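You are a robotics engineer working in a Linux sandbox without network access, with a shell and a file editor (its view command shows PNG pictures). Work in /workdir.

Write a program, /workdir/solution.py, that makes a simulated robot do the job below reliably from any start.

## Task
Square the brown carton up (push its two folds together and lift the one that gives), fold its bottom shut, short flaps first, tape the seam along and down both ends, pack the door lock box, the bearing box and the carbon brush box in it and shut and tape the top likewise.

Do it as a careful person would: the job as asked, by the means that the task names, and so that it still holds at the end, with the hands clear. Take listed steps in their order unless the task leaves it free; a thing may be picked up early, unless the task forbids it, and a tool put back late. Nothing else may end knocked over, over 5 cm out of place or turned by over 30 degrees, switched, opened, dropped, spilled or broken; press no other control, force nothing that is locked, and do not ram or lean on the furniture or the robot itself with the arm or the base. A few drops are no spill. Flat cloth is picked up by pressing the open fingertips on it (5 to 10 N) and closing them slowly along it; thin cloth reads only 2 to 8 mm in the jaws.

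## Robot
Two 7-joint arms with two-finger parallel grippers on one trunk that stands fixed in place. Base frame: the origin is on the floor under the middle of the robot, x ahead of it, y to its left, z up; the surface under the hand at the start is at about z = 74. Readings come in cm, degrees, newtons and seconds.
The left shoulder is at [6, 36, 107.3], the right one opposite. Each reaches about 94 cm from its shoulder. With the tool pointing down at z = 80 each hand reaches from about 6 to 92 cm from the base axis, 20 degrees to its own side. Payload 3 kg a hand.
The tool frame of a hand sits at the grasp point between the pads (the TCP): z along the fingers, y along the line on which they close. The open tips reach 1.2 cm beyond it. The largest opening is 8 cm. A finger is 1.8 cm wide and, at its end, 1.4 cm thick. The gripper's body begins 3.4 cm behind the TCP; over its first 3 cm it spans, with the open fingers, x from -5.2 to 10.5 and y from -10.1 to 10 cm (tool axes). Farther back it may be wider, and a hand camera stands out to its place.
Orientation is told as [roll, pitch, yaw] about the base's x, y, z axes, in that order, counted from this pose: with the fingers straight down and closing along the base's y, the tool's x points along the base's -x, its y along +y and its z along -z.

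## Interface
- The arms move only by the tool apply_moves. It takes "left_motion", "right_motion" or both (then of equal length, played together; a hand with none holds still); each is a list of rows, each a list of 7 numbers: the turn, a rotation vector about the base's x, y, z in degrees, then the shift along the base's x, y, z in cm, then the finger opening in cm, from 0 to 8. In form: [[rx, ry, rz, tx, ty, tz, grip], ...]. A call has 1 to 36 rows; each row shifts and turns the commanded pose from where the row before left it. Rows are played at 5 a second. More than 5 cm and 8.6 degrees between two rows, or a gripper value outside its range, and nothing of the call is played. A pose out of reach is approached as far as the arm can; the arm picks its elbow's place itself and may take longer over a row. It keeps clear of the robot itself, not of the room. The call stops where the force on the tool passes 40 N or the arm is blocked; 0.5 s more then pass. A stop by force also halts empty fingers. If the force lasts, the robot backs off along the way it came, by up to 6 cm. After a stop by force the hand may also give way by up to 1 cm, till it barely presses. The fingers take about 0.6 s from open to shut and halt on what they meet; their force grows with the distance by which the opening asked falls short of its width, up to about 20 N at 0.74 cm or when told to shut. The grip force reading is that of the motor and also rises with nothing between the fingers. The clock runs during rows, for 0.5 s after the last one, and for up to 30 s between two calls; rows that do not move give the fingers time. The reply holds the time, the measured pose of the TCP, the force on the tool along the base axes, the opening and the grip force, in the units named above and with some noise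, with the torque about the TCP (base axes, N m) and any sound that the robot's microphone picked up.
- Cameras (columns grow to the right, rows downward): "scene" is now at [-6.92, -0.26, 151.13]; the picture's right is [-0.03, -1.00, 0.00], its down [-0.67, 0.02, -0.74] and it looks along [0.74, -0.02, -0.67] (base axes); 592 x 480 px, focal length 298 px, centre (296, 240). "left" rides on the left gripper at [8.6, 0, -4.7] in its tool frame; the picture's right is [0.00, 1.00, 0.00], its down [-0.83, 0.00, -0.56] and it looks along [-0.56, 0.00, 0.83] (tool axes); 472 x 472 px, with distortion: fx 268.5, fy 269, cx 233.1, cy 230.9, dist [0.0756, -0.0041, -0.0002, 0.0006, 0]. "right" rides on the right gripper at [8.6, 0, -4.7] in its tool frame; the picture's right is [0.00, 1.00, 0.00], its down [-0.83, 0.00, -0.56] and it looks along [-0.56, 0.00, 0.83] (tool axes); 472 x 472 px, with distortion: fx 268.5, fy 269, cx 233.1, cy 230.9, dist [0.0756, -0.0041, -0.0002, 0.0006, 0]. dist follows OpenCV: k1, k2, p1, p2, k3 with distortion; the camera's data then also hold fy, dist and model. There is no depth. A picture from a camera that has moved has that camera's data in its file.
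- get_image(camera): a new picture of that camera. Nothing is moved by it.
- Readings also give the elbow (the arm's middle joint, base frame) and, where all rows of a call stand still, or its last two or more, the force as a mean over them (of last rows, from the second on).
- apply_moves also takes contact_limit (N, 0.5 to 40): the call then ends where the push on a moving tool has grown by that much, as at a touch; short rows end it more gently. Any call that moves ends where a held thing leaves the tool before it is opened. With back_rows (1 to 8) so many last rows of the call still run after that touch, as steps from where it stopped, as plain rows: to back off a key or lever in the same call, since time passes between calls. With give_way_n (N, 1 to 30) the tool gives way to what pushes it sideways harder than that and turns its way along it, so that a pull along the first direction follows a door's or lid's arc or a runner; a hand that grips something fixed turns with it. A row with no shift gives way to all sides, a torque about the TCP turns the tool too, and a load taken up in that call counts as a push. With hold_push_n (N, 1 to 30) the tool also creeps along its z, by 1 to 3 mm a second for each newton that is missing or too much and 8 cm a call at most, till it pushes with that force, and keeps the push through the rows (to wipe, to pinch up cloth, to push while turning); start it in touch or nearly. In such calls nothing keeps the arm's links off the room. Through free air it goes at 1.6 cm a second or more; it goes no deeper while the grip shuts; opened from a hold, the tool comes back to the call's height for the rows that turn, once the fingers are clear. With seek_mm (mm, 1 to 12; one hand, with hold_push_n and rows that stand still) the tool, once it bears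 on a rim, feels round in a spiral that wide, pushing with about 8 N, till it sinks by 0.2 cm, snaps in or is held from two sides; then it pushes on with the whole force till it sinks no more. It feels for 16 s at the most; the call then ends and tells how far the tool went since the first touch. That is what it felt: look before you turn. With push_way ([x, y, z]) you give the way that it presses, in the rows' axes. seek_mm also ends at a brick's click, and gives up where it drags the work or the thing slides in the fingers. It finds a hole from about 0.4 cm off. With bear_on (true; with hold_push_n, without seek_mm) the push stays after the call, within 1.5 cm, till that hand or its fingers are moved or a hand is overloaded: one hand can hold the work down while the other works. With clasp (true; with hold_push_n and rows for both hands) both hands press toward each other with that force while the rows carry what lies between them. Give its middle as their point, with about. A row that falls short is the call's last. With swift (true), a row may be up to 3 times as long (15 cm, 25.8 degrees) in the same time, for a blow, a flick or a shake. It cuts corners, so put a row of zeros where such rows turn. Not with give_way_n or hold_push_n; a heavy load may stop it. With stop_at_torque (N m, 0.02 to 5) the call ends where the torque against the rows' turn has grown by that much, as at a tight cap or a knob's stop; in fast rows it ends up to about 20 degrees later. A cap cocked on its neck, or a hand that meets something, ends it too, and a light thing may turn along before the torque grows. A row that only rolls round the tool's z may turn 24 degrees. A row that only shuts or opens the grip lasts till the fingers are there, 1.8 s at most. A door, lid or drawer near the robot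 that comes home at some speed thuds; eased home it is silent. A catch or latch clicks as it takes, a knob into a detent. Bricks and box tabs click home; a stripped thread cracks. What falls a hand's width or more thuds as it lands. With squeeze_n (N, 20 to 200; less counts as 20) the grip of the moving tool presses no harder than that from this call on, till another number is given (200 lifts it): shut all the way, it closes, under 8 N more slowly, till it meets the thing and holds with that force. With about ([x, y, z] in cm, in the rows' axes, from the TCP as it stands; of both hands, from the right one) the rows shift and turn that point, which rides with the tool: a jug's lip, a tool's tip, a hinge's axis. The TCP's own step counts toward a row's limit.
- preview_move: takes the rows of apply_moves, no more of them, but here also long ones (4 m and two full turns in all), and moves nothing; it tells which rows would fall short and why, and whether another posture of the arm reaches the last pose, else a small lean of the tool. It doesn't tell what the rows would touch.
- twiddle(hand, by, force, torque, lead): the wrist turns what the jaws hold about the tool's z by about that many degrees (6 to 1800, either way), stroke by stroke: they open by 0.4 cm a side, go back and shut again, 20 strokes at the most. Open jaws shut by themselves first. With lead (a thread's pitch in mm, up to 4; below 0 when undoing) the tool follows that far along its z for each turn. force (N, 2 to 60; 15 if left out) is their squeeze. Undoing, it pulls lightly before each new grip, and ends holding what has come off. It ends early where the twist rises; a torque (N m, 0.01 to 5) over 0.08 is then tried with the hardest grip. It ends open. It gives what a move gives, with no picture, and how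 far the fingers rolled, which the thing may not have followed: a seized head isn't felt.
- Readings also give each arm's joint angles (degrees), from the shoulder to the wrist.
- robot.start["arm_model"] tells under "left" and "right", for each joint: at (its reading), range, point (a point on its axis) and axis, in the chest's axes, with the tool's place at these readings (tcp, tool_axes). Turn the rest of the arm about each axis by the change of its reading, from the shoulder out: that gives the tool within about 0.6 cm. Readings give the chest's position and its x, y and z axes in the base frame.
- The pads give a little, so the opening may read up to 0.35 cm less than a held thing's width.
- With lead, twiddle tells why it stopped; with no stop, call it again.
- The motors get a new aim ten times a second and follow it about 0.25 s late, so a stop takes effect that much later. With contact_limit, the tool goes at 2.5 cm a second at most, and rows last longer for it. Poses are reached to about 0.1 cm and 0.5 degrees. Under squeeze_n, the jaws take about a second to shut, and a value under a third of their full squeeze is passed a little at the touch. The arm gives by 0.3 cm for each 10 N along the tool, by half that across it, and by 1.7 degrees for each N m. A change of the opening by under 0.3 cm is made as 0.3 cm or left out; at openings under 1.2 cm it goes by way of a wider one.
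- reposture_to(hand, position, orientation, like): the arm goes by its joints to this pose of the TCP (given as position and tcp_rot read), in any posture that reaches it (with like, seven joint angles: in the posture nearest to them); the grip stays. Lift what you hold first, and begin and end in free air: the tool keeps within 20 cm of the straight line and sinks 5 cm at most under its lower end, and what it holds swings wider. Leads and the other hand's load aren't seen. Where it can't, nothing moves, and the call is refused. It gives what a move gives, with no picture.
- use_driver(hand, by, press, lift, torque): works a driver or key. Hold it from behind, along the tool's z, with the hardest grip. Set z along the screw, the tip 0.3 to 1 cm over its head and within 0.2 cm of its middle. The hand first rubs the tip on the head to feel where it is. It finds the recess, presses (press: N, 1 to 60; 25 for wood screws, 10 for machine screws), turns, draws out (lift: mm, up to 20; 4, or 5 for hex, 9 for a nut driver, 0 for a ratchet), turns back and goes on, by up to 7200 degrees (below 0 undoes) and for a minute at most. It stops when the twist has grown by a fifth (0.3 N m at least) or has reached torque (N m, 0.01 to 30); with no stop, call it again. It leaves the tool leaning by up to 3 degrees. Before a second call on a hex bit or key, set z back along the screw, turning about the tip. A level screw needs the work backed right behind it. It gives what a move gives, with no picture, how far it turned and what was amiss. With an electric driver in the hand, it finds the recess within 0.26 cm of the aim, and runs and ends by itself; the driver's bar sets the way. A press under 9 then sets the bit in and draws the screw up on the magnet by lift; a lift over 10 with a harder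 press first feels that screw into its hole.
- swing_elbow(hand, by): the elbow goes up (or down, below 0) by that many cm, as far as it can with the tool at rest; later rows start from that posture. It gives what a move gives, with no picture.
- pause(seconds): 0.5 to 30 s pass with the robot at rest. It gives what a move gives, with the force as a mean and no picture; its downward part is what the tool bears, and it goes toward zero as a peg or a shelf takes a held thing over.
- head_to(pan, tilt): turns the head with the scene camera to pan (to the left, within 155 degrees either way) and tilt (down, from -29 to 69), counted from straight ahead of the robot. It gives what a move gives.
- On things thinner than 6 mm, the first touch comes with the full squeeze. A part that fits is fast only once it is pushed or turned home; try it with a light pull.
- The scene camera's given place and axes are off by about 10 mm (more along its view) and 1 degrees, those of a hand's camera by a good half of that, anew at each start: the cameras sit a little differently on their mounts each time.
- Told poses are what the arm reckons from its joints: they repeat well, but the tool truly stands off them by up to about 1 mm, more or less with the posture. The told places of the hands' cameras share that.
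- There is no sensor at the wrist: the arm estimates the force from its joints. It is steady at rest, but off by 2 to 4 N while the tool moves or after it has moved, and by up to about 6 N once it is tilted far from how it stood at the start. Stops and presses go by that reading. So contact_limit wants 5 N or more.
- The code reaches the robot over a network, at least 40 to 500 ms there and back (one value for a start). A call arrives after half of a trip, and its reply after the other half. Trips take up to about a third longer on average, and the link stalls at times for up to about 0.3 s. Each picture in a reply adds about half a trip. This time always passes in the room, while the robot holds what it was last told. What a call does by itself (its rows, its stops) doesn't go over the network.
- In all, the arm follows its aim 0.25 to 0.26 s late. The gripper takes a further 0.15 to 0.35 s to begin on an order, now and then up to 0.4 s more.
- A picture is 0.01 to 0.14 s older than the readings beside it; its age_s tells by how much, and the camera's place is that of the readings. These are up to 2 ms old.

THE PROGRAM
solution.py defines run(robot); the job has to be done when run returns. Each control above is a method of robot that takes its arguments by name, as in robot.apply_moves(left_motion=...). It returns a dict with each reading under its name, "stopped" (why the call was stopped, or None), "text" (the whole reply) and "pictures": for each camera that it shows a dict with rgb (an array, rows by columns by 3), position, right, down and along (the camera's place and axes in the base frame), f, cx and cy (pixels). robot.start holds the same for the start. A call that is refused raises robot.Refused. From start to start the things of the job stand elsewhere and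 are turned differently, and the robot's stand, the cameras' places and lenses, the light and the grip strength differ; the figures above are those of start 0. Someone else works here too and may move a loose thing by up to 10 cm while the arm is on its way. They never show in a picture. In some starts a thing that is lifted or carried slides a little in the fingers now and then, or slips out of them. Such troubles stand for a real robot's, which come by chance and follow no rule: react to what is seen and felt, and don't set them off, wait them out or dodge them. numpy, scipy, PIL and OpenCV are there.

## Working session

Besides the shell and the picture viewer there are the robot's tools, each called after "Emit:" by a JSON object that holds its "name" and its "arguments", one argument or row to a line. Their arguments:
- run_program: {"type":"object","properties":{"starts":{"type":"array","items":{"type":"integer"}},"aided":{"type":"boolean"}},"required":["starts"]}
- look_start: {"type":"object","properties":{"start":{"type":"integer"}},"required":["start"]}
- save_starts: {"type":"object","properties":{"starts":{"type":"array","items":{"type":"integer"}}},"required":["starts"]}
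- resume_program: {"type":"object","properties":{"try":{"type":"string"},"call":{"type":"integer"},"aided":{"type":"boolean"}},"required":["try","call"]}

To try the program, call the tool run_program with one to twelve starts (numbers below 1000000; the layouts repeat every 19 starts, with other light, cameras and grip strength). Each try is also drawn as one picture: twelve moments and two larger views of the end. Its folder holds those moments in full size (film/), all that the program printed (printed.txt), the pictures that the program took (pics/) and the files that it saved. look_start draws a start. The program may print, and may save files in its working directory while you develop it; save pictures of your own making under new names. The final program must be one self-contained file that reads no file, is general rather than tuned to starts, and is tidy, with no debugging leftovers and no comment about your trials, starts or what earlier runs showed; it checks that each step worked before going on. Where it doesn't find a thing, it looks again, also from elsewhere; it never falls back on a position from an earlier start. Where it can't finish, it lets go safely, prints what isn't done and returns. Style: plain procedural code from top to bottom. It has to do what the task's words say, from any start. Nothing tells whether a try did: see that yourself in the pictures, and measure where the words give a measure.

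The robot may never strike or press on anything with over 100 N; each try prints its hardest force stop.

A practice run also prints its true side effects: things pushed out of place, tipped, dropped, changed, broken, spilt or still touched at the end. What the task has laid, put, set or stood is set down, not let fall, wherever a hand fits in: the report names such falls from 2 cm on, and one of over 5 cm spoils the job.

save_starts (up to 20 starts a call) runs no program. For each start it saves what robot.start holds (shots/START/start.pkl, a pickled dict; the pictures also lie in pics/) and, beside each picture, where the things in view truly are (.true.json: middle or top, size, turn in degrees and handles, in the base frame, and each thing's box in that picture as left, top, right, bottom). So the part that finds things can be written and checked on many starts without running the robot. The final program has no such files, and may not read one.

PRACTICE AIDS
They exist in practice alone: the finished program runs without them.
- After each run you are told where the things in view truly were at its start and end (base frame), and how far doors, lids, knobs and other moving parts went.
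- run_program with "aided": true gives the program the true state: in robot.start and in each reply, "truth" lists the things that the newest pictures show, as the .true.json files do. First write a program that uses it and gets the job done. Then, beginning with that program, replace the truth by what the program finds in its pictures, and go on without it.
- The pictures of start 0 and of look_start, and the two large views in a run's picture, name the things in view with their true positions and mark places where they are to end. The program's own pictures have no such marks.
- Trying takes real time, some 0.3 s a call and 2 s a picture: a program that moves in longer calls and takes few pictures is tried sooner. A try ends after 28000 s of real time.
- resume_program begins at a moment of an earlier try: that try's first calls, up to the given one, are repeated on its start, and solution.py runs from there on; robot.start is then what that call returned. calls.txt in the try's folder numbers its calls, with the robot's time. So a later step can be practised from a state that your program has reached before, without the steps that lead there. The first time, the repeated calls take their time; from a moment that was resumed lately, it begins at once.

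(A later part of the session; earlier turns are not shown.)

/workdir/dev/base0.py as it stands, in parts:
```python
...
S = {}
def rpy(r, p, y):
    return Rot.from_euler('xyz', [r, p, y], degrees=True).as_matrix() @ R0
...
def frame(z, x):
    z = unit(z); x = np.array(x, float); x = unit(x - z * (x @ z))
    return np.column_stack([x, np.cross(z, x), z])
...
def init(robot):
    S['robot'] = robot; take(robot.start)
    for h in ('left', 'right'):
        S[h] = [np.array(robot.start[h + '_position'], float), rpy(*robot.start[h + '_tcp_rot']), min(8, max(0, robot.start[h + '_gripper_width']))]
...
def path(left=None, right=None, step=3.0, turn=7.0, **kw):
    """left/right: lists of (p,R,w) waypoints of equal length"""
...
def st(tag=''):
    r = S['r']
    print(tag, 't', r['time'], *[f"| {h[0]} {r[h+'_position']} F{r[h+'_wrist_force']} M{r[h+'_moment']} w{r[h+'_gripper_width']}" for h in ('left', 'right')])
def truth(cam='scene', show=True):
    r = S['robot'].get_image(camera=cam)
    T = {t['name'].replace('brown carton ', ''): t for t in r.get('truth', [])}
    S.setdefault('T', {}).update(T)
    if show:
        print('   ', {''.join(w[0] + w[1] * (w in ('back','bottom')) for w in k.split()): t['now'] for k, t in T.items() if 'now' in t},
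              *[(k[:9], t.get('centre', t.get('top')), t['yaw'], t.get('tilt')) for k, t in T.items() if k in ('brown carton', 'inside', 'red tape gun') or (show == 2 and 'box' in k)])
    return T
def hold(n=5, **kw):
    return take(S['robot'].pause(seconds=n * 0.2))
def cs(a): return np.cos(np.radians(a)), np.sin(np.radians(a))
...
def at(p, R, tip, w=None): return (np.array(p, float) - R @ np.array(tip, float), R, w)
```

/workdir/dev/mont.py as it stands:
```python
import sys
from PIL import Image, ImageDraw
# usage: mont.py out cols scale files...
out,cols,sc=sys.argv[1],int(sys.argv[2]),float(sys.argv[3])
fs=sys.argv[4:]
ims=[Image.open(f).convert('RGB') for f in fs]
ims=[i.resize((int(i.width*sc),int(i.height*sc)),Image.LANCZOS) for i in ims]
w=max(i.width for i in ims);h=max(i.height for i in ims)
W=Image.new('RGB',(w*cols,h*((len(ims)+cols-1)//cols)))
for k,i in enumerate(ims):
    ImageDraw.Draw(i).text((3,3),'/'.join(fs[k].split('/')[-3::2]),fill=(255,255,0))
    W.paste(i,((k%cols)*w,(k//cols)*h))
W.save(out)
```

Emit:
{"name": "run_program", "arguments": {
  "starts": [7],
  "aided": true
}}

```text
start 7: the program ran to its end; ended at 82 s after 45 calls; force stops 0; side effects: none; picture: runs/009_start7/film.png
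truly, at the start (base frame, cm): brown carton middle [66.0, -12.8, 74.2], turned -80.0 degrees; door lock box middle [64.7, 18.5, 76.0], turned 158.0 degrees; brown carton inside top [61.6, -13.6, 81.3], turned -80.0 degrees; bearing box middle [83.3, 24.3, 75.0], turned -155.0 degrees; carbon brush box middle [83.4, 8.0, 75.3], turned 49.0 degrees; brown carton back bottom flap middle [59.9, -28.1, 75.1], turned to 0.0 degrees (shut 90.0, open 0.0); brown carton back wall middle [68.4, -26.6, 75.1], turned to 178.0 degrees (shut 90.0, open 0.0); brown carton front bottom flap middle [57.5, -14.3, 74.2], turned to 0.0 degrees (shut 90.0, open 0.0); brown carton left bottom flap middle [57.4, -11.3, 74.8], turned to 0.0 degrees (shut 90.0, open 0.0); brown carton left wall middle [65.5, -9.8, 74.8], turned to 2.0 degrees (shut 90.0, open 0.0); brown carton back top flap middle [76.9, -25.1, 75.1], turned to 0.0 degrees (shut 90.0, open 0.0); brown carton front top flap middle [74.5, -11.3, 74.2], turned to 0.0 degrees (shut 90.0, open 0.0); brown carton left top flap middle [73.6, -8.4, 74.8], turned to 0.0 degrees (shut 90.0, open 0.0); red tape gun middle [81.4, -55.6, 76.9], turned 23.0 degrees
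truly, at the end (base frame, cm): brown carton middle [66.0, -12.4, 74.2], turned -80.0 degrees; door lock box middle [64.8, 19.8, 76.0], turned 147.0 degrees; brown carton inside top [61.6, -13.2, 81.3], turned -80.0 degrees; bearing box middle [83.3, 24.3, 75.0], turned -155.0 degrees; carbon brush box middle [83.4, 8.0, 75.3], turned 49.0 degrees; brown carton back wall middle [68.3, -25.4, 79.2], turned to 160.5 degrees (shut 90.0, open 0.0); brown carton back top flap middle [76.8, -24.0, 79.2], turned to 0.0 degrees (shut 90.0, open 0.0); brown carton back bottom flap middle [59.8, -26.9, 79.2], turned to 0.0 degrees (shut 90.0, open 0.0); brown carton right bottom flap middle [60.7, -30.3, 76.5], turned to -0.0 degrees (shut 90.0, open 0.0); brown carton left wall middle [65.4, -9.0, 76.9], turned to 19.5 degrees (shut 90.0, open 0.0); brown carton left bottom flap middle [57.3, -10.4, 76.9], turned to 0.0 degrees (shut 90.0, open 0.0); brown carton left top flap middle [73.5, -7.6, 76.9], turned to 0.0 degrees (shut 90.0, open 0.0); brown carton front top flap middle [74.5, -11.0, 74.2], turned to 0.0 degrees (shut 90.0, open 0.0); brown carton front bottom flap middle [57.5, -13.9, 74.2], turned to 0.0 degrees (shut 90.0, open 0.0); red tape gun middle [81.4, -55.6, 76.9], turned 23.0 degrees; leaflet middle [106.2, -18.8, 87.3], turned -83.0 degrees
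truly, parts that move: brown carton back bottom flap turns from 90 (shut) to 0 (open) degrees: 0 at the start, 0 to 0 on the way, 0 at the end; brown carton back wall turns from 90 (shut) to 0 (open) degrees: 178 at the start, 128 to 178 on the way, 160.5 at the end; brown carton front bottom flap turns from 90 (shut) to 0 (open) degrees: 0 at the start, 0 to 0 on the way, 0 at the end; brown carton left bottom flap turns from 90 (shut) to 0 (open) degrees: 0 at the start, 0 to 0 on the way, 0 at the end; brown carton left wall turns from 90 (shut) to 0 (open) degrees: 2 at the start, 2 to 52 on the way, 19.5 at the end; brown carton back top flap turns from 90 (shut) to 0 (open) degrees: 0 at the start, 0 to 0 on the way, 0 at the end; brown carton front top flap turns from 90 (shut) to 0 (open) degrees: 0 at the start, 0 to 0 on the way, 0 at the end; brown carton left top flap turns from 90 (shut) to 0 (open) degrees: 0 at the start, 0 to 0 on the way, 0 at the end
58.2 | l [64.03, -1.82, 75.72] F[4.0, 3.0, -1.0] M[-0.46, 0.02, -0.49] w0.0 | r [68.75, -28.23, 87.22] F[-0.3, 0.8, -0.4] M[-0.08, -0.06, 0.07] w4.48
70 t 60.1 | l [64.03, -1.83, 75.72] F[4.0, 3.0, -1.1] M[-0.48, 0.04, -0.51] w0.0 | r [68.39, -26.0, 88.13] F[-1.2, 1.9, -0.6] M[-0.22, -0.2, 0.03] w4.48
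80 t 61.8 | l [64.03, -1.83, 75.73] F[3.9, 3.1, -1.1] M[-0.48, 0.03, -0.48] w0.0 | r [67.99, -23.67, 88.35] F[-1.6, -0.6, -0.1] M[0.03, -0.17, -0.01] w4.48
    {'lw': 19.5, 'baw': 160.5, 'lbof': 0.0, 'ltf': 0.0, 'batf': 0.0, 'babof': 0.0, 'fbof': 0.0, 'ftf': 0.0, 'rbof': -0.0} ('brown car', [66.0, -12.4, 74.2], -80.0, 0) ('inside', [61.6, -13.2, 81.3], -80.0, None) ('red tape ', [81.4, -55.6, 76.9], 23.0, 0)
 t 64.9 | l [61.84, 10.77, 78.4] F[2.5, -0.6, 0.9] M[0.05, 0.01, -0.2] w0.0 | r [68.0, -23.71, 88.33] F[-1.7, -0.5, 0.1] M[0.01, -0.27, 0.05] w4.48
    {'baw': 160.5, 'batf': 0.0, 'babof': 0.0, 'rbof': -0.0, 'lw': 19.5, 'ftf': 0.0, 'fbof': 0.0, 'ltf': 0.0, 'lbof': 0.0} ('brown car', [66.0, -12.4, 74.2], -80.0, 0) ('inside', [61.6, -13.2, 81.3], -80.0, None) ('red tape ', [81.4, -55.6, 76.9], 23.0, 0)
90 t 67.5 | l [61.84, 10.73, 78.39] F[2.5, -0.4, 1.1] M[0.04, 0.01, -0.21] w0.0 | r [67.6, -21.3, 88.54] F[-0.8, 0.3, 0.2] M[-0.02, -0.11, -0.03] w4.48
100 t 69.2 | l [61.84, 10.73, 78.38] F[2.5, -0.4, 1.1] M[0.04, 0.0, -0.21] w0.0 | r [67.11, -18.87, 88.29] F[0.7, -0.4, 0.8] M[0.04, 0.06, 0.1] w4.48
110 t 70.9 | l [61.83, 10.73, 78.4] F[2.4, -0.4, 1.0] M[0.03, -0.01, -0.21] w0.0 | r [66.71, -16.63, 87.66] F[-1.9, 0.6, 0.5] M[-0.08, -0.2, 0.09] w4.48
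120 t 72.7 | l [61.84, 10.74, 78.39] F[2.5, -0.5, 1.0] M[0.04, 0.0, -0.2] w0.0 | r [66.28, -14.37, 86.64] F[-1.2, -0.3, -0.2] M[0.02, -0.07, -0.01] w4.48
130 t 74.5 | l [61.84, 10.73, 78.4] F[2.5, -0.3, 1.2] M[0.03, 0.0, -0.2] w0.0 | r [65.92, -12.35, 85.24] F[-0.5, 0.2, 0.2] M[-0.03, -0.04, 0.11] w4.48
    {'lw': 19.5, 'lbof': 0.0, 'ltf': 0.0, 'fbof': 0.0, 'ftf': 0.0, 'baw': 160.5, 'babof': 0.0, 'batf': 0.0, 'rbof': -0.0} ('brown car', [66.0, -12.4, 74.2], -80.0, 0) ('inside', [61.6, -13.2, 81.3], -80.0, None)
 t 80.7 | l [61.84, 10.73, 78.39] F[2.0, -0.3, 1.7] M[0.08, -0.01, -0.29] w0.0 | r [67.86, -22.85, 92.04] F[-0.7, 1.4, -2.1] M[-0.05, -0.02, 0.03] w4.48
    {'baw': 160.5, 'batf': 0.0, 'babof': 0.0, 'rbof': -0.0, 'lw': 19.5, 'lbof': 0.0, 'ltf': 0.0, 'ftf': 0.0, 'fbof': 0.0} ('brown car', [66.0, -12.4, 74.2], -80.0, 0) ('inside', [61.6, -13.2, 81.3], -80.0, None) ('red tape ', [81.4, -55.6, 76.9], 23.0, 0)
```

```bash
cd /workdir; cut -c1-190 runs/009_start7/printed.txt | head -26; cat runs/009_start7/calls.txt | sed -n 20,32p | tr '\n' ';'
```

```text
 t 10.5 | l [64.07, -2.04, 75.53] F[2.8, -0.5, -1.0] M[0.15, 0.3, -0.02] w0.0 | r [70.37, -37.23, 75.38] F[0.6, -1.4, -0.8] M[0.05, 0.05, 0.03] w0.0
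1 t 11.6 | l [64.15, -2.04, 75.55] F[2.4, 3.1, 0.0] M[0.17, 0.26, 0.02] w0.0 | r [70.41, -37.21, 75.62] F[0.1, -4.6, -1.7] M[0.04, -0.1, 0.05] w0.0
2 t 12.8 | l [64.15, -2.05, 75.55] F[2.2, 7.1, 0.3] M[0.23, 0.26, 0.02] w0.0 | r [70.34, -37.21, 75.77] F[0.9, -8.2, -1.5] M[-0.06, -0.04, 0.0] w0.0
3 t 14.0 | l [64.2, -2.07, 75.56] F[0.6, 10.1, 1.0] M[0.23, 0.32, -0.03] w0.0 | r [70.45, -37.2, 75.96] F[2.2, -11.2, -1.4] M[-0.12, -0.1, 0.03] w0.0
4 t 15.9 | l [64.25, -2.1, 75.56] F[0.1, 13.7, 1.7] M[0.25, 0.31, -0.15] w0.0 | r [70.36, -37.25, 76.12] F[3.3, -14.3, -1.8] M[-0.17, 0.06, -0.03] w0.0
5 t 17.8 | l [64.3, -2.12, 75.55] F[-1.4, 18.7, 3.2] M[0.18, 0.37, -0.14] w0.0 | r [70.33, -37.25, 76.26] F[4.0, -19.8, -0.8] M[-0.09, -0.04, 0.02] w0.0
6 t 19.8 | l [64.34, -2.15, 75.55] F[-2.3, 22.5, 4.0] M[0.15, 0.42, -0.14] w0.0 | r [70.34, -37.26, 76.41] F[4.8, -23.6, 0.7] M[-0.13, 0.12, 0.02] w0.0
7 t 21.8 | l [64.39, -2.17, 75.55] F[-3.7, 26.7, 5.3] M[0.24, 0.33, -0.13] w0.0 | r [70.38, -37.28, 76.63] F[4.9, -26.1, 1.0] M[-0.06, 0.01, -0.02] w0.0
10 t 23.9 | l [64.33, -2.12, 75.55] F[0.8, 15.6, 1.7] M[0.26, 0.32, -0.07] w0.0 | r [70.38, -37.07, 77.54] F[2.2, -17.2, 0.3] M[-0.08, -0.12, -0.03] w0.0
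15 t 25.5 | l [64.21, -2.06, 75.53] F[2.1, 11.3, 1.8] M[0.19, 0.36, 0.0] w0.0 | r [70.34, -36.76, 78.67] F[1.9, -11.3, 0.8] M[-0.27, -0.03, -0.01] w0.0
20 t 27.1 | l [64.2, -2.02, 75.53] F[1.9, 9.5, 2.1] M[0.17, 0.34, 0.03] w0.0 | r [70.28, -36.45, 79.85] F[2.8, -8.4, 0.5] M[-0.23, 0.02, -0.07] w0.0
30 t 29.2 | l [64.18, -1.97, 75.52] F[2.1, 7.4, 1.1] M[0.17, 0.35, 0.02] w0.0 | r [70.15, -35.48, 82.07] F[0.8, -9.6, 1.8] M[-0.01, -0.16, 0.0] w0.0
40 t 31.1 | l [64.17, -1.92, 75.5] F[2.6, 7.4, 0.9] M[0.15, 0.37, 0.02] w0.0 | r [69.91, -34.05, 84.18] F[0.6, -6.9, 3.1] M[-0.13, -0.14, 0.03] w0.0
50 t 33.1 | l [64.13, -1.94, 75.45] F[2.6, 6.3, -0.7] M[0.17, 0.39, -0.04] w0.0 | r [69.63, -32.28, 85.97] F[0.5, -6.3, 3.6] M[-0.04, -0.11, 0.05] w0.0
    {'lw': 52.0, 'lbof': 0.0, 'ltf': 0.0, 'baw': 128.0, 'rbof': -0.0, 'batf': 0.0, 'fbof': 0.0, 'babof': 0.0, 'ftf': 0.0} ('brown car', [66.1, -12.9, 74.2], -80.0, 0) ('inside', [61.7, -13.7
    {'lw': 19.7, 'lbof': 0.0, 'ltf': 0.0, 'rbof': -0.0, 'baw': 160.3, 'fbof': 0.0, 'ftf': 0.0, 'batf': 0.0, 'babof': 0.0} ('brown car', [66.1, -13.2, 74.2], -80.0, 0) ('inside', [61.7, -14.0
 t 51.2 | l [64.01, -1.86, 75.71] F[4.0, 3.3, -0.9] M[-0.36, 0.17, -0.42] w0.0 | r [69.9, -34.39, 79.99] F[-0.5, 1.5, 1.0] M[-0.15, 0.01, 0.13] w4.48
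30 t 53.0 | l [64.03, -1.81, 75.74] F[4.0, 3.7, -0.7] M[-0.43, 0.19, -0.43] w0.0 | r [69.61, -33.0, 82.13] F[-0.4, -0.5, -0.9] M[0.05, -0.04, 0.08] w4.48
40 t 54.7 | l [64.02, -1.82, 75.73] F[3.6, 3.7, -0.1] M[-0.44, 0.19, -0.41] w0.0 | r [69.34, -31.75, 84.13] F[0.6, 0.8, -1.2] M[0.03, -0.02, 0.14] w4.48
50 t 56.5 | l [64.03, -1.82, 75.72] F[4.0, 3.6, -0.2] M[-0.46, 0.12, -0.46] w0.0 | r [69.09, -30.15, 85.84] F[-1.6, 0.1, -0.7] M[0.18, -0.1, 0.1] w4.48
60 t 58.2 | l [64.03, -1.82, 75.72] F[4.0, 3.0, -1.0] M[-0.46, 0.02, -0.49] w0.0 | r [68.75, -28.23, 87.22] F[-0.3, 0.8, -0.4] M[-0.08, -0.06, 0.07] w4.48
70 t 60.1 | l [64.03, -1.83, 75.72] F[4.0, 3.0, -1.1] M[-0.48, 0.04, -0.51] w0.0 | r [68.39, -26.0, 88.13] F[-1.2, 1.9, -0.6] M[-0.22, -0.2, 0.03] w4.48
80 t 61.8 | l [64.03, -1.83, 75.73] F[3.9, 3.1, -1.1] M[-0.48, 0.03, -0.48] w0.0 | r [67.99, -23.67, 88.35] F[-1.6, -0.6, -0.1] M[0.03, -0.17, -0.01] w4.48
    {'lw': 19.5, 'baw': 160.5, 'lbof': 0.0, 'ltf': 0.0, 'batf': 0.0, 'babof': 0.0, 'fbof': 0.0, 'ftf': 0.0, 'rbof': -0.0} ('brown car', [66.0, -12.4, 74.2], -80.0, 0) ('inside', [61.6, -13.2
 t 64.9 | l [61.84, 10.77, 78.4] F[2.5, -0.6, 0.9] M[0.05, 0.01, -0.2] w0.0 | r [68.0, -23.71, 88.33] F[-1.7, -0.5, 0.1] M[0.01, -0.27, 0.05] w4.48
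    {'baw': 160.5, 'batf': 0.0, 'babof': 0.0, 'rbof': -0.0, 'lw': 19.5, 'ftf': 0.0, 'fbof': 0.0, 'ltf': 0.0, 'lbof': 0.0} ('brown car', [66.0, -12.4, 74.2], -80.0, 0) ('inside', [61.6, -13.2
20 29.2 s apply_moves;21 31.1 s apply_moves;22 33.1 s apply_moves;23 33.5 s get_image;24 37.2 s apply_moves;25 37.7 s get_image;26 40.2 s apply_moves;27 47.7 s apply_moves;28 51.2 s apply_moves;29 53.0 s apply_moves;30 54.7 s apply_moves;31 56.5 s apply_moves;32 58.2 s apply_moves;
```

```bash
cd /workdir; cat dev/base0.py - > solution.py <<'EOF'
def run(robot):
    init(robot)
    S['left'][2]=S['right'][2]=0
    c=np.array([66.0,-12.8,74]); a=np.radians(-80)
    el=np.array([np.cos(a),np.sin(a),0]);eh=np.array([-np.sin(a),np.cos(a),0])
    RR=frame(el*cs(4)[1]-Z*cs(4)[0],-el)
    R=lambda x,z: at(c+el*x+Z*z,RR,[0.9,0,1.2],0)
    for i in range(4): hold(75);st()
    path(right=[R(10+14*cs(th)[0],14*cs(th)[1]-0.3) for th in (40,30,20)]+[R(26,4)],step=1)
    truth()
EOF
```

```text
(no output)
```

Emit:
{"name": "resume_program", "arguments": {
  "try": "runs/009_start7",
  "call": 23,
  "aided": true
}}

```text
start 7: the program ran to its end; ended at 102 s after 6 calls; force stops 0; side effects: none; picture: runs/010_start7/film.png
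truly, at the start (base frame, cm): brown carton middle [66.0, -12.8, 74.2], turned -80.0 degrees; door lock box middle [64.7, 18.5, 76.0], turned 158.0 degrees; brown carton inside top [61.6, -13.6, 81.3], turned -80.0 degrees; bearing box middle [83.3, 24.3, 75.0], turned -155.0 degrees; carbon brush box middle [83.4, 8.0, 75.3], turned 49.0 degrees; brown carton back bottom flap middle [59.9, -28.1, 75.1], turned to 0.0 degrees (shut 90.0, open 0.0); brown carton back wall middle [68.4, -26.6, 75.1], turned to 178.0 degrees (shut 90.0, open 0.0); brown carton front bottom flap middle [57.5, -14.3, 74.2], turned to 0.0 degrees (shut 90.0, open 0.0); brown carton left bottom flap middle [57.4, -11.3, 74.8], turned to 0.0 degrees (shut 90.0, open 0.0); brown carton left wall middle [65.5, -9.8, 74.8], turned to 2.0 degrees (shut 90.0, open 0.0); brown carton back top flap middle [76.9, -25.1, 75.1], turned to 0.0 degrees (shut 90.0, open 0.0); brown carton front top flap middle [74.5, -11.3, 74.2], turned to 0.0 degrees (shut 90.0, open 0.0); brown carton left top flap middle [73.6, -8.4, 74.8], turned to 0.0 degrees (shut 90.0, open 0.0); red tape gun middle [81.4, -55.6, 76.9], turned 23.0 degrees
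truly, at the end (base frame, cm): brown carton middle [66.0, -13.2, 74.2], turned -80.0 degrees; door lock box middle [64.7, 18.5, 76.0], turned 158.0 degrees; brown carton inside top [61.6, -14.0, 81.3], turned -80.0 degrees; bearing box middle [83.3, 24.3, 75.0], turned -155.0 degrees; carbon brush box middle [83.4, 8.0, 75.3], turned 49.0 degrees; brown carton left wall middle [65.4, -9.7, 77.0], turned to 20.6 degrees (shut 90.0, open 0.0); brown carton left bottom flap middle [57.3, -11.1, 77.0], turned to 0.0 degrees (shut 90.0, open 0.0); brown carton left top flap middle [73.5, -8.3, 77.0], turned to 0.0 degrees (shut 90.0, open 0.0); brown carton right bottom flap middle [60.7, -31.0, 76.7], turned to -0.0 degrees (shut 90.0, open 0.0); brown carton back wall middle [68.2, -26.1, 79.5], turned to 159.4 degrees (shut 90.0, open 0.0); brown carton front bottom flap middle [57.5, -14.7, 74.2], turned to 0.0 degrees (shut 90.0, open 0.0); brown carton front top flap middle [74.5, -11.7, 74.2], turned to 0.0 degrees (shut 90.0, open 0.0); brown carton back top flap middle [76.8, -24.6, 79.5], turned to 0.0 degrees (shut 90.0, open 0.0); brown carton back bottom flap middle [59.7, -27.6, 79.5], turned to 0.0 degrees (shut 90.0, open 0.0); red tape gun middle [81.4, -55.6, 76.9], turned 23.0 degrees; leaflet middle [106.2, -18.8, 87.3], turned -83.0 degrees
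truly, parts that move: brown carton back bottom flap turns from 90 (shut) to 0 (open) degrees: 0 at the start, 0 to 0 on the way, 0 at the end; brown carton back wall turns from 90 (shut) to 0 (open) degrees: 178 at the start, 127.2 to 178 on the way, 159.4 at the end; brown carton front bottom flap turns from 90 (shut) to 0 (open) degrees: 0 at the start, 0 to 0 on the way, 0 at the end; brown carton left bottom flap turns from 90 (shut) to 0 (open) degrees: 0 at the start, 0 to 0 on the way, 0 at the end; brown carton left wall turns from 90 (shut) to 0 (open) degrees: 2 at the start, 2 to 52.8 on the way, 20.6 at the end; brown carton back top flap turns from 90 (shut) to 0 (open) degrees: 0 at the start, 0 to 0 on the way, 0 at the end; brown carton front top flap turns from 90 (shut) to 0 (open) degrees: 0 at the start, 0 to 0 on the way, 0 at the end; brown carton left top flap turns from 90 (shut) to 0 (open) degrees: 0 at the start, 0 to 0 on the way, 0 at the end
 t 49.8 | l [64.12, -1.99, 75.45] F[3.0, 4.9, -1.3] M[0.16, 0.39, 0.01] w0.0 | r [69.63, -32.18, 85.95] F[0.5, -5.6, 3.4] M[-0.02, -0.12, 0.03] w0.0
 t 65.8 | l [64.12, -2.0, 75.45] F[3.1, 4.7, -1.3] M[0.16, 0.39, 0.0] w0.0 | r [69.63, -32.19, 85.95] F[0.5, -5.5, 3.3] M[-0.03, -0.1, 0.04] w0.0
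 t 81.8 | l [64.12, -2.0, 75.45] F[3.3, 4.6, -1.2] M[0.16, 0.41, 0.01] w0.0 | r [69.63, -32.19, 85.96] F[0.7, -5.6, 3.4] M[-0.04, -0.12, 0.04] w0.0
 t 97.8 | l [64.12, -2.01, 75.45] F[3.3, 4.4, -1.1] M[0.17, 0.42, 0.01] w0.0 | r [69.63, -32.19, 85.96] F[0.6, -5.7, 3.3] M[-0.03, -0.09, 0.02] w0.0
    {'lw': 20.6, 'lbof': 0.0, 'ltf': 0.0, 'rbof': -0.0, 'baw': 159.4, 'fbof': 0.0, 'ftf': 0.0, 'batf': 0.0, 'babof': 0.0} ('brown car', [66.0, -13.2, 74.2], -80.0, 0) ('inside', [61.6, -14.0, 81.3], -80.0, None) ('red tape ', [81.4, -55.6, 76.9], 23.0, 0)
```

```bash
cd /workdir; cat dev/base0.py - > solution.py <<'EOF'
def run(robot):
    init(robot)
    S['left'][2]=0
    c=np.array([66.1,-13.2,74]); a=np.radians(-80); th0=19.7
    el=np.array([np.cos(a),np.sin(a),0]);eh=np.array([-np.sin(a),np.cos(a),0])
    RL=frame(el*cs(40)[0]-Z*cs(40)[1],Z)
    RR=frame(-el*cs(20)[1]-Z*cs(20)[0],-eh)
    L=lambda x,z: at(c+el*x+Z*z,RL,[-0.9,0,1.2],0)
    R=lambda x,z: at(c+el*x+Z*z,RR,[0,2.25,1.2],4.5)
    top=lambda th: 0.35+14*cs(th)[1]+0.35
    fold=lambda th: 10+14*cs(th)[0]+0.35*cs(th)[1]
    path(left=[L(-12,0.3),L(-10.8,0.3)],right=[R(fold(th0)-3.0,top(th0)+0.2),R(fold(th0)-3.5,top(th0)+0.2)],step=1);st()
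    path(right=[R(fold(th0)-7,top(th0)+0.2)],step=0.2,contact_limit=5);st()
    d=(S['right'][0]-R(fold(th0),0)[0])@el-0.3; print(d)
    for th in (30,40,50,60,70,80):
        path(right=[R(fold(th)+d,top(th)+(0.1 if th<70 else -0.1 if th<80 else -0.5))],step=0.7);st(th)
    truth()
    path(left=[L(-14,3),L(-14,20)],step=2);st();truth()
    for th in (90,100,110,120,130):
        path(right=[R(fold(th)+d,top(th)-0.5)],step=0.7);st(th)
    truth()
    path(right=[R(fold(th)+d,top(th)-0.3) for th in (120,110,100,90)]+[R(fold(90)-3,top(90)+3)],step=0.7);st()
    truth()
EOF
```

```text
(no output)
```

Emit:
{"name": "resume_program", "arguments": {
  "try": "runs/009_start7",
  "call": 27,
  "aided": true
}}

```text
start 7: the program ran to its end; ended at 86 s after 19 calls; force stops 0; side effects: none; picture: runs/011_start7/film.png
truly, at the start (base frame, cm): brown carton middle [66.0, -12.8, 74.2], turned -80.0 degrees; door lock box middle [64.7, 18.5, 76.0], turned 158.0 degrees; brown carton inside top [61.6, -13.6, 81.3], turned -80.0 degrees; bearing box middle [83.3, 24.3, 75.0], turned -155.0 degrees; carbon brush box middle [83.4, 8.0, 75.3], turned 49.0 degrees; brown carton back bottom flap middle [59.9, -28.1, 75.1], turned to 0.0 degrees (shut 90.0, open 0.0); brown carton back wall middle [68.4, -26.6, 75.1], turned to 178.0 degrees (shut 90.0, open 0.0); brown carton front bottom flap middle [57.5, -14.3, 74.2], turned to 0.0 degrees (shut 90.0, open 0.0); brown carton left bottom flap middle [57.4, -11.3, 74.8], turned to 0.0 degrees (shut 90.0, open 0.0); brown carton left wall middle [65.5, -9.8, 74.8], turned to 2.0 degrees (shut 90.0, open 0.0); brown carton back top flap middle [76.9, -25.1, 75.1], turned to 0.0 degrees (shut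 90.0, open 0.0); brown carton front top flap middle [74.5, -11.3, 74.2], turned to 0.0 degrees (shut 90.0, open 0.0); brown carton left top flap middle [73.6, -8.4, 74.8], turned to 0.0 degrees (shut 90.0, open 0.0); red tape gun middle [81.4, -55.6, 76.9], turned 23.0 degrees
truly, at the end (base frame, cm): brown carton middle [65.8, -11.8, 74.2], turned -80.0 degrees; door lock box middle [64.7, 18.5, 76.0], turned 158.0 degrees; bearing box middle [83.3, 24.3, 75.0], turned -155.0 degrees; brown carton back wall middle [66.1, -13.4, 88.4], turned to 96.9 degrees (shut 90.0, open 0.0); brown carton right wall middle [67.7, -22.6, 81.3], turned to 83.1 degrees (shut 90.0, open 0.0); brown carton back top flap middle [74.6, -11.9, 88.4], turned to 0.0 degrees (shut 90.0, open 0.0); brown carton right top flap middle [75.8, -21.2, 81.3], turned to -0.0 degrees (shut 90.0, open 0.0); brown carton back bottom flap middle [57.6, -14.9, 88.4], turned to 0.0 degrees (shut 90.0, open 0.0); brown carton right bottom flap middle [59.6, -24.0, 81.3], turned to -0.0 degrees (shut 90.0, open 0.0); brown carton left wall middle [64.2, -2.6, 81.3], turned to 83.1 degrees (shut 90.0, open 0.0); brown carton left bottom flap middle [56.1, -4.0, 81.3], turned to 0.0 degrees (shut 90.0, open 0.0); brown carton left top flap middle [72.4, -1.1, 81.3], turned to 0.0 degrees (shut 90.0, open 0.0); brown carton front top flap middle [74.3, -10.3, 74.2], turned to 0.1 degrees (shut 90.0, open 0.0); brown carton front bottom flap middle [57.3, -13.2, 74.2], turned to 0.0 degrees (shut 90.0, open 0.0); red tape gun middle [81.4, -55.6, 76.9], turned 23.0 degrees; leaflet middle [106.2, -18.8, 87.3], turned -83.0 degrees
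truly, parts that move: brown carton back bottom flap turns from 90 (shut) to 0 (open) degrees: 0 at the start, 0 to 0 on the way, 0 at the end; brown carton back wall turns from 90 (shut) to 0 (open) degrees: 178 at the start, 45.4 to 178 on the way, 96.9 at the end; brown carton front bottom flap turns from 90 (shut) to 0 (open) degrees: 0 at the start, 0 to 0 on the way, 0 at the end; brown carton left bottom flap turns from 90 (shut) to 0 (open) degrees: 0 at the start, 0 to 0 on the way, 0 at the end; brown carton left wall turns from 90 (shut) to 0 (open) degrees: 2 at the start, 2 to 134.6 on the way, 83.1 at the end; brown carton back top flap turns from 90 (shut) to 0 (open) degrees: 0 at the start, 0 to 0 on the way, 0 at the end; brown carton front top flap turns from 90 (shut) to 0 (open) degrees: 0 at the start, 0 to 0.1 on the way, 0.1 at the end; brown carton left top flap turns from 90 (shut) to 0 (open) degrees: 0 at the start, 0 to 0 on the way, 0 at the end
, -0.04, -0.4] w0.0 | r [68.96, -29.58, 85.88] F[-0.5, -0.7, -0.4] M[-0.32, -0.22, 0.01] w4.51
60 t 61.8 | l [64.16, -1.8, 75.88] F[2.1, 7.2, 1.7] M[-0.34, -0.07, -0.39] w0.0 | r [68.64, -27.61, 87.31] F[-1.4, -4.5, 1.2] M[0.03, -0.17, -0.05] w4.51
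70 t 63.6 | l [64.16, -1.67, 75.92] F[1.3, 9.5, 2.8] M[-0.35, -0.06, -0.41] w0.0 | r [68.26, -25.49, 88.29] F[1.1, -3.6, 5.0] M[-0.09, 0.01, 0.05] w4.55
80 t 65.4 | l [64.16, -1.5, 75.92] F[0.2, 12.5, 3.1] M[-0.37, -0.06, -0.43] w0.0 | r [67.97, -23.32, 88.88] F[-0.6, -4.8, 10.2] M[-0.17, -0.12, 0.09] w4.66
    {'lw': 81.0, 'rw': 81.0, 'baw': 99.0, 'lbof': 0.0, 'ltf': 0.0, 'rbof': -0.0, 'batf': 0.0, 'babof': 0.0, 'fbof': 0.0, 'ftf': 0.0} ('brown car', [66.2, -13.0, 74.2], -80.0, 0) ('red tape ', [81.4, -55.6, 76.9], 23.0, 0)
 t 69.5 | l [63.54, 1.03, 95.41] F[3.3, -0.9, 1.3] M[0.0, 0.13, -0.41] w0.0 | r [67.96, -23.18, 88.88] F[0.6, -2.8, 9.2] M[-0.03, 0.0, 0.15] w4.66
    {'rw': 81.4, 'baw': 98.6, 'rbof': -0.0, 'batf': 0.0, 'babof': 0.0, 'lw': 81.4, 'lbof': 0.0, 'ltf': 0.0, 'ftf': 0.1, 'fbof': 0.0} ('brown car', [66.1, -12.9, 74.2], -80.0, 0) ('red tape ', [81.4, -55.6, 76.9], 23.0, 0)
90 t 72.0 | l [63.48, 1.0, 95.49] F[3.4, -1.1, 1.7] M[0.12, 0.14, -0.43] w0.0 | r [67.56, -20.72, 89.03] F[-1.0, -1.0, 9.4] M[-0.04, -0.06, 0.19] w4.62
100 t 73.7 | l [63.49, 1.0, 95.48] F[3.3, -1.3, 1.8] M[0.14, 0.13, -0.41] w0.0 | r [67.03, -18.16, 88.59] F[0.2, -1.1, 4.9] M[0.02, -0.01, 0.23] w4.51
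110 t 75.5 | l [63.5, 1.0, 95.48] F[3.0, -1.1, 1.6] M[0.03, 0.06, -0.42] w0.0 | r [66.58, -15.95, 87.77] F[-0.8, -1.3, 1.1] M[0.16, -0.02, 0.0] w4.48
120 t 77.3 | l [63.5, 0.99, 95.48] F[3.1, -1.0, 1.7] M[0.03, 0.08, -0.43] w0.0 | r [66.17, -13.75, 86.61] F[-1.0, 0.4, 1.3] M[-0.1, -0.08, 0.07] w4.48
130 t 79.1 | l [63.5, 1.0, 95.48] F[3.0, -1.1, 1.7] M[0.05, 0.08, -0.43] w0.0 | r [65.85, -11.71, 85.26] F[0.1, 0.4, 0.0] M[-0.02, 0.01, 0.12] w4.48
    {'rw': 134.5, 'baw': 45.5, 'rbof': -0.0, 'batf': 0.0, 'babof': 0.0, 'ftf': 0.1, 'fbof': 0.0, 'lw': 134.5, 'ltf': 0.0, 'lbof': 0.0} ('brown car', [65.8, -11.8, 74.2], -80.0, 0) ('inside', [61.4, -12.5, 81.3], -80.0, None)
 t 85.2 | l [63.51, 1.0, 95.47] F[3.1, -1.0, 1.7] M[0.03, 0.06, -0.44] w0.0 | r [67.84, -22.98, 91.98] F[-1.7, 1.4, -0.3] M[-0.08, -0.19, -0.05] w4.48
    {'baw': 96.9, 'rw': 83.1, 'batf': 0.0, 'babof': 0.0, 'rbof': -0.0, 'lw': 83.1, 'lbof': 0.0, 'ltf': 0.0, 'ftf': 0.1, 'fbof': 0.0} ('brown car', [65.8, -11.8, 74.2], -80.0, 0) ('red tape ', [81.4, -55.6, 76.9], 23.0, 0)
```

```bash
cd /workdir; cut -c1-220 runs/011*/printed.txt | head -16
```

```text
 t 51.4 | l [64.11, -2.19, 75.76] F[3.1, 2.7, -0.8] M[-0.28, 0.09, -0.28] w0.0 | r [70.05, -35.09, 79.9] F[-0.3, 1.1, 1.5] M[-0.2, -0.05, 0.13] w4.48
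STOP stopped in row 11 (right hand): the force on the tool changed by as much as was asked; the commanded pose now lies on the row's line, as far along as the tool got
 t 54.6 | l [64.1, -2.08, 75.82] F[2.7, 3.3, 0.2] M[-0.34, 0.01, -0.39] w0.0 | r [69.81, -33.59, 79.98] F[0.4, -0.8, -1.6] M[0.13, 0.04, 0.12] w4.48
-5.398838713512467
30 t 56.4 | l [64.1, -1.91, 75.83] F[2.7, 5.4, -0.6] M[-0.28, -0.05, -0.39] w0.0 | r [69.49, -32.54, 82.19] F[-0.2, -2.8, 0.4] M[-0.12, -0.09, 0.11] w4.51
40 t 58.2 | l [64.11, -1.87, 75.81] F[2.2, 6.2, -0.2] M[-0.28, -0.04, -0.4] w0.0 | r [69.27, -31.13, 84.16] F[0.0, -3.0, 0.4] M[-0.05, -0.06, 0.01] w4.51
50 t 60.0 | l [64.12, -1.86, 75.8] F[2.4, 6.4, -0.2] M[-0.3, -0.04, -0.4] w0.0 | r [68.96, -29.58, 85.88] F[-0.5, -0.7, -0.4] M[-0.32, -0.22, 0.01] w4.51
60 t 61.8 | l [64.16, -1.8, 75.88] F[2.1, 7.2, 1.7] M[-0.34, -0.07, -0.39] w0.0 | r [68.64, -27.61, 87.31] F[-1.4, -4.5, 1.2] M[0.03, -0.17, -0.05] w4.51
70 t 63.6 | l [64.16, -1.67, 75.92] F[1.3, 9.5, 2.8] M[-0.35, -0.06, -0.41] w0.0 | r [68.26, -25.49, 88.29] F[1.1, -3.6, 5.0] M[-0.09, 0.01, 0.05] w4.55
80 t 65.4 | l [64.16, -1.5, 75.92] F[0.2, 12.5, 3.1] M[-0.37, -0.06, -0.43] w0.0 | r [67.97, -23.32, 88.88] F[-0.6, -4.8, 10.2] M[-0.17, -0.12, 0.09] w4.66
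    {'lw': 81.0, 'rw': 81.0, 'baw': 99.0, 'lbof': 0.0, 'ltf': 0.0, 'rbof': -0.0, 'batf': 0.0, 'babof': 0.0, 'fbof': 0.0, 'ftf': 0.0} ('brown car', [66.2, -13.0, 74.2], -80.0, 0) ('red tape ', [81.4, -55.6, 76.9], 23.0, 0
 t 69.5 | l [63.54, 1.03, 95.41] F[3.3, -0.9, 1.3] M[0.0, 0.13, -0.41] w0.0 | r [67.96, -23.18, 88.88] F[0.6, -2.8, 9.2] M[-0.03, 0.0, 0.15] w4.66
    {'rw': 81.4, 'baw': 98.6, 'rbof': -0.0, 'batf': 0.0, 'babof': 0.0, 'lw': 81.4, 'lbof': 0.0, 'ltf': 0.0, 'ftf': 0.1, 'fbof': 0.0} ('brown car', [66.1, -12.9, 74.2], -80.0, 0) ('red tape ', [81.4, -55.6, 76.9], 23.0, 0
90 t 72.0 | l [63.48, 1.0, 95.49] F[3.4, -1.1, 1.7] M[0.12, 0.14, -0.43] w0.0 | r [67.56, -20.72, 89.03] F[-1.0, -1.0, 9.4] M[-0.04, -0.06, 0.19] w4.62
100 t 73.7 | l [63.49, 1.0, 95.48] F[3.3, -1.3, 1.8] M[0.14, 0.13, -0.41] w0.0 | r [67.03, -18.16, 88.59] F[0.2, -1.1, 4.9] M[0.02, -0.01, 0.23] w4.51
110 t 75.5 | l [63.5, 1.0, 95.48] F[3.0, -1.1, 1.6] M[0.03, 0.06, -0.42] w0.0 | r [66.58, -15.95, 87.77] F[-0.8, -1.3, 1.1] M[0.16, -0.02, 0.0] w4.48
```

```bash
cd /workdir; cat dev/base0.py - > solution.py <<'EOF'
def run(robot):
    init(robot)
    T={t['name']:t for t in robot.start['truth']}
    g=T['red tape gun']; a=g['yaw']; u=np.array([*cs(a),0]); hd=np.array(g['handles'][0])
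    robot.head_to(pan=-15,tilt=45)
    p=hd+u*5.8; p[2]=75.9
    R=frame(-Z,-u)
    path(right=[(p+Z*15,R,5),(p+Z*5,R,5)],left=[([62,4,92],rpy(-35,0,0),8)])if 0 else None
    path(right=[(p+Z*15,R,5),(p+Z*5,R,5)])
    path(right=[(p,R,5)],step=1);st()
    path(right=[(p,R,0)]*5);st()
    path(right=[(p+Z*15,R,0)],step=2);st();truth('right')
    hold(15);truth('right')
    def G(roller,el):
        uu=np.array([cs(el)[0],0,-cs(el)[1]]); R=frame([0,1,0],-uu)
        return at(roller,R,[-17.9,-3.5,-1.0],0)
    path(right=[G([74,-22,85],50)]);st();print(S['r']['right_joint angles']);truth()
    RL=frame([0,-0.6,-0.8],Z)
    path(left=[([66,-8,85],RL,8),([66,-8,78],RL,8)])
    path(left=[([66,-8,75],RL,8)],step=0.3,contact_limit=10);st()
    truth('left')
    path(right=[G([74,-22,78],50)]);st()
    for z in (77,76.6,76.3,76,75.6,75.2):
        path(right=[G([74,-22,z],50)]);st(z)
    truth()
    for x in (73,72,70,68,66,64):
        path(right=[G([x,-22,75.2],50)],step=0.5);st(x)
    truth();truth('left')
EOF
```

```text
(no output)
```

Emit:
{"name": "run_program", "arguments": {
  "starts": [7],
  "aided": true
}}

```text
start 7: the program ran to its end; ended at 52 s after 29 calls; force stops 0; side effects: wc carton left top is still touched; wc gun is still touched; picture: runs/012_start7/film.png
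truly, at the start (base frame, cm): brown carton middle [66.0, -12.8, 74.2], turned -80.0 degrees; door lock box middle [64.7, 18.5, 76.0], turned 158.0 degrees; brown carton inside top [61.6, -13.6, 81.3], turned -80.0 degrees; bearing box middle [83.3, 24.3, 75.0], turned -155.0 degrees; carbon brush box middle [83.4, 8.0, 75.3], turned 49.0 degrees; brown carton back bottom flap middle [59.9, -28.1, 75.1], turned to 0.0 degrees (shut 90.0, open 0.0); brown carton back wall middle [68.4, -26.6, 75.1], turned to 178.0 degrees (shut 90.0, open 0.0); brown carton front bottom flap middle [57.5, -14.3, 74.2], turned to 0.0 degrees (shut 90.0, open 0.0); brown carton left bottom flap middle [57.4, -11.3, 74.8], turned to 0.0 degrees (shut 90.0, open 0.0); brown carton left wall middle [65.5, -9.8, 74.8], turned to 2.0 degrees (shut 90.0, open 0.0); brown carton back top flap middle [76.9, -25.1, 75.1], turned to 0.0 degrees (shut 90.0, open 0.0); brown carton front top flap middle [74.5, -11.3, 74.2], turned to 0.0 degrees (shut 90.0, open 0.0); brown carton left top flap middle [73.6, -8.4, 74.8], turned to 0.0 degrees (shut 90.0, open 0.0); red tape gun middle [81.4, -55.6, 76.9], turned 23.0 degrees
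truly, at the end (base frame, cm): brown carton middle [66.0, -12.8, 74.2], turned -80.0 degrees; door lock box middle [64.7, 18.5, 76.0], turned 158.0 degrees; brown carton inside top [61.6, -13.6, 81.3], turned -80.0 degrees; brown carton left wall middle [65.5, -9.9, 74.8], turned to 2.0 degrees (shut 90.0, open 0.0); red tape gun middle [58.9, -21.7, 90.1], turned 4.0 degrees; brown carton left top flap middle [73.6, -8.4, 74.8], turned to 0.3 degrees (shut 90.0, open 0.0); brown carton left bottom flap middle [57.4, -11.3, 74.8], turned to 0.0 degrees (shut 90.0, open 0.0); brown carton front top flap middle [74.5, -11.3, 74.2], turned to 0.1 degrees (shut 90.0, open 0.0); brown carton front bottom flap middle [57.5, -14.3, 74.2], turned to 0.1 degrees (shut 90.0, open 0.0); brown carton back bottom flap middle [59.9, -28.1, 75.0], turned to 0.0 degrees (shut 90.0, open 0.0); brown carton back wall middle [68.4, -26.6, 75.0], turned to 178.0 degrees (shut 90.0, open 0.0); brown carton back top flap middle [76.9, -25.1, 75.0], turned to 0.4 degrees (shut 90.0, open 0.0); leaflet middle [106.2, -18.8, 87.3], turned -83.0 degrees
truly, parts that move: brown carton back bottom flap turns from 90 (shut) to 0 (open) degrees: 0 at the start, 0 to 0 on the way, 0 at the end; brown carton back wall turns from 90 (shut) to 0 (open) degrees: 178 at the start, 178 to 178 on the way, 178 at the end; brown carton front bottom flap turns from 90 (shut) to 0 (open) degrees: 0 at the start, 0 to 0.1 on the way, 0.1 at the end; brown carton left bottom flap turns from 90 (shut) to 0 (open) degrees: 0 at the start, 0 to 0 on the way, 0 at the end; brown carton left wall turns from 90 (shut) to 0 (open) degrees: 2 at the start, 2 to 2 on the way, 2 at the end; brown carton back top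 flap turns from 90 (shut) to 0 (open) degrees: 0 at the start, 0 to 0.5 on the way, 0.4 at the end; brown carton front top flap turns from 90 (shut) to 0 (open) degrees: 0 at the start, 0 to 0.1 on the way, 0.1 at the end; brown carton left top flap turns from 90 (shut) to 0 (open) degrees: 0 at the start, 0 to 0.3 on the way, 0.3 at the end
11] F[-0.4, 2.4, -4.7] M[0.17, 0.26, 0.05] w2.18
77 t 33.6 | l [65.95, -7.99, 76.48] F[2.7, 1.0, 2.7] M[-0.06, 0.03, -0.27] w7.99 | r [65.13, -20.93, 93.08] F[-1.2, 2.6, -6.2] M[0.33, 0.27, 0.02] w2.18
76.6 t 34.8 | l [65.95, -8.0, 76.48] F[3.0, 1.0, 2.4] M[-0.06, 0.04, -0.27] w7.99 | r [65.11, -20.93, 92.7] F[-0.8, 1.8, -5.6] M[0.13, 0.31, 0.09] w2.18
76.3 t 35.9 | l [65.95, -8.0, 76.48] F[3.1, 0.9, 2.2] M[-0.07, 0.04, -0.27] w7.99 | r [65.11, -20.94, 92.39] F[-0.4, 2.3, -4.3] M[-0.01, 0.27, 0.15] w2.18
76 t 37.2 | l [65.95, -8.0, 76.48] F[3.2, 0.7, 2.0] M[-0.06, 0.06, -0.27] w7.99 | r [65.1, -20.92, 92.19] F[0.4, 1.8, -2.2] M[0.17, 0.15, 0.21] w2.18
75.6 t 38.4 | l [65.94, -8.0, 76.49] F[3.5, 0.8, 1.7] M[-0.08, 0.07, -0.29] w7.99 | r [65.13, -20.89, 91.95] F[0.0, 1.7, 3.7] M[0.11, -0.46, 0.19] w2.18
75.2 t 39.5 | l [65.93, -8.0, 76.51] F[3.5, 0.7, 1.9] M[-0.07, 0.07, -0.29] w7.99 | r [65.15, -20.82, 91.75] F[-1.4, 1.6, 9.5] M[0.03, -0.83, 0.11] w2.18
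    {'lw': 2.0, 'ltf': 0.3, 'lbof': 0.0, 'ftf': 0.1, 'fbof': 0.0, 'baw': 178.0, 'babof': 0.0, 'batf': 0.5, 'rtf': -0.0} ('inside', [61.6, -13.6, 81.4], -80.0, None) ('red tape ', [68.9, -21.6, 90.2], 5.0, 93)
73 t 41.6 | l [65.93, -8.0, 76.49] F[3.3, 1.0, 1.8] M[-0.07, 0.06, -0.27] w7.99 | r [64.21, -20.89, 91.64] F[-0.1, 3.2, 5.0] M[0.11, -0.97, 0.0] w2.22
72 t 42.9 | l [65.93, -8.0, 76.49] F[3.5, 0.4, 1.6] M[-0.09, 0.07, -0.3] w7.99 | r [63.23, -20.88, 91.61] F[-1.1, 2.4, 5.9] M[0.0, -0.93, -0.04] w2.22
70 t 44.7 | l [65.93, -8.0, 76.49] F[3.5, 0.8, 1.5] M[-0.07, 0.07, -0.28] w7.99 | r [61.25, -20.92, 91.59] F[0.3, 1.4, 4.9] M[0.09, -0.81, 0.03] w2.22
68 t 46.4 | l [65.94, -8.0, 76.49] F[3.5, 0.6, 1.4] M[-0.07, 0.07, -0.29] w7.99 | r [59.15, -20.91, 91.61] F[-0.9, 2.1, 5.5] M[-0.06, -0.91, -0.07] w2.22
66 t 48.2 | l [65.94, -8.0, 76.48] F[3.5, 0.7, 1.6] M[-0.04, 0.13, -0.28] w7.99 | r [57.16, -20.94, 91.58] F[0.6, 1.6, 4.4] M[0.15, -0.9, 0.09] w2.22
64 t 50.0 | l [65.94, -8.0, 76.48] F[3.2, 0.7, 1.9] M[-0.04, 0.1, -0.26] w7.99 | r [55.16, -20.93, 91.55] F[0.9, 1.1, 4.5] M[-0.04, -0.86, 0.06] w2.22
    {'lw': 2.0, 'ltf': 0.3, 'lbof': 0.0, 'ftf': 0.1, 'fbof': 0.1, 'babof': 0.0, 'baw': 178.0, 'batf': 0.4, 'rtf': 0.0} ('inside', [61.6, -13.6, 81.3], -80.0, None) ('red tape ', [58.9, -21.7, 90.1], 4.0, 92)
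    {'lw': 2.0, 'ltf': 0.3, 'lbof': 0.0, 'ftf': 0.1, 'fbof': 0.1, 'babof': 0.0, 'baw': 178.0, 'batf': 0.4, 'rtf': 0.0} ('inside', [61.6, -13.6, 81.3], -80.0, None) ('red tape ', [58.9, -21.7, 90.1], 4.0, 92)
```

```bash
cd /workdir; sed -e 's/| l .*| r/r/' -e "s/{.*}//" runs/012*/printed.txt | cut -c1-200; P=$(ls -d runs/012*)/pics; python3 dev/mont.py /tmp/m.png 3 1.1 $(ls $P/*.png | tail -n 6)
```

```text
 t 8.0 r [78.7, -58.52, 75.95] F[-1.3, 1.3, -0.4] M[-0.09, -0.13, 0.09] w5.0
 t 10.3 r [78.68, -58.52, 75.92] F[-0.5, 0.5, -0.9] M[-0.01, -0.23, -0.03] w2.18
 t 12.9 r [78.71, -58.54, 90.97] F[-0.3, 2.0, -5.9] M[-0.3, 0.12, -0.02] w2.18
     ('brown car', [66.0, -12.8, 74.2], -80.0, 0) ('inside', [61.6, -13.6, 81.3], -80.0, None) ('red tape ', [81.4, -55.6, 91.9], 23.0, 0)
     ('brown car', [66.0, -12.8, 74.2], -80.0, 0) ('inside', [61.6, -13.6, 81.3], -80.0, None) ('red tape ', [81.4, -55.5, 91.9], 23.0, 0)
 t 22.4 r [65.07, -20.89, 101.05] F[-0.8, 1.2, -6.2] M[0.29, 0.29, -0.04] w2.18
[-26.4, 30.1, 23.2, 111.4, 78.5, 85.4, 1.8]
     ('brown car', [66.0, -12.8, 74.2], -80.0, 0) ('inside', [61.6, -13.6, 81.3], -80.0, None) ('red tape ', [68.8, -21.7, 99.3], 6.0, 93)
STOP stopped in row 9 (left hand): the force on the tool changed by as much as was asked; the commanded pose now lies on the row's line, as far along as the tool got
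 t 30.1 r [65.1, -20.89, 101.03] F[-0.1, 2.9, -5.7] M[0.21, 0.21, 0.16] w2.18
     ('inside', [61.6, -13.6, 81.3], -80.0, None) ('red tape ', [68.8, -21.7, 99.3], 6.0, 93)
 t 32.4 r [65.09, -20.93, 94.11] F[-0.4, 2.4, -4.7] M[0.17, 0.26, 0.05] w2.18
77 t 33.6 r [65.13, -20.93, 93.08] F[-1.2, 2.6, -6.2] M[0.33, 0.27, 0.02] w2.18
76.6 t 34.8 r [65.11, -20.93, 92.7] F[-0.8, 1.8, -5.6] M[0.13, 0.31, 0.09] w2.18
76.3 t 35.9 r [65.11, -20.94, 92.39] F[-0.4, 2.3, -4.3] M[-0.01, 0.27, 0.15] w2.18
76 t 37.2 r [65.1, -20.92, 92.19] F[0.4, 1.8, -2.2] M[0.17, 0.15, 0.21] w2.18
75.6 t 38.4 r [65.13, -20.89, 91.95] F[0.0, 1.7, 3.7] M[0.11, -0.46, 0.19] w2.18
75.2 t 39.5 r [65.15, -20.82, 91.75] F[-1.4, 1.6, 9.5] M[0.03, -0.83, 0.11] w2.18
     ('inside', [61.6, -13.6, 81.4], -80.0, None) ('red tape ', [68.9, -21.6, 90.2], 5.0, 93)
73 t 41.6 r [64.21, -20.89, 91.64] F[-0.1, 3.2, 5.0] M[0.11, -0.97, 0.0] w2.22
72 t 42.9 r [63.23, -20.88, 91.61] F[-1.1, 2.4, 5.9] M[0.0, -0.93, -0.04] w2.22
70 t 44.7 r [61.25, -20.92, 91.59] F[0.3, 1.4, 4.9] M[0.09, -0.81, 0.03] w2.22
68 t 46.4 r [59.15, -20.91, 91.61] F[-0.9, 2.1, 5.5] M[-0.06, -0.91, -0.07] w2.22
66 t 48.2 r [57.16, -20.94, 91.58] F[0.6, 1.6, 4.4] M[0.15, -0.9, 0.09] w2.22
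64 t 50.0 r [55.16, -20.93, 91.55] F[0.9, 1.1, 4.5] M[-0.04, -0.86, 0.06] w2.22
     ('inside', [61.6, -13.6, 81.3], -80.0, None) ('red tape ', [58.9, -21.7, 90.1], 4.0, 92)
     ('inside', [61.6, -13.6, 81.3], -80.0, None) ('red tape ', [58.9, -21.7, 90.1], 4.0, 92)
```

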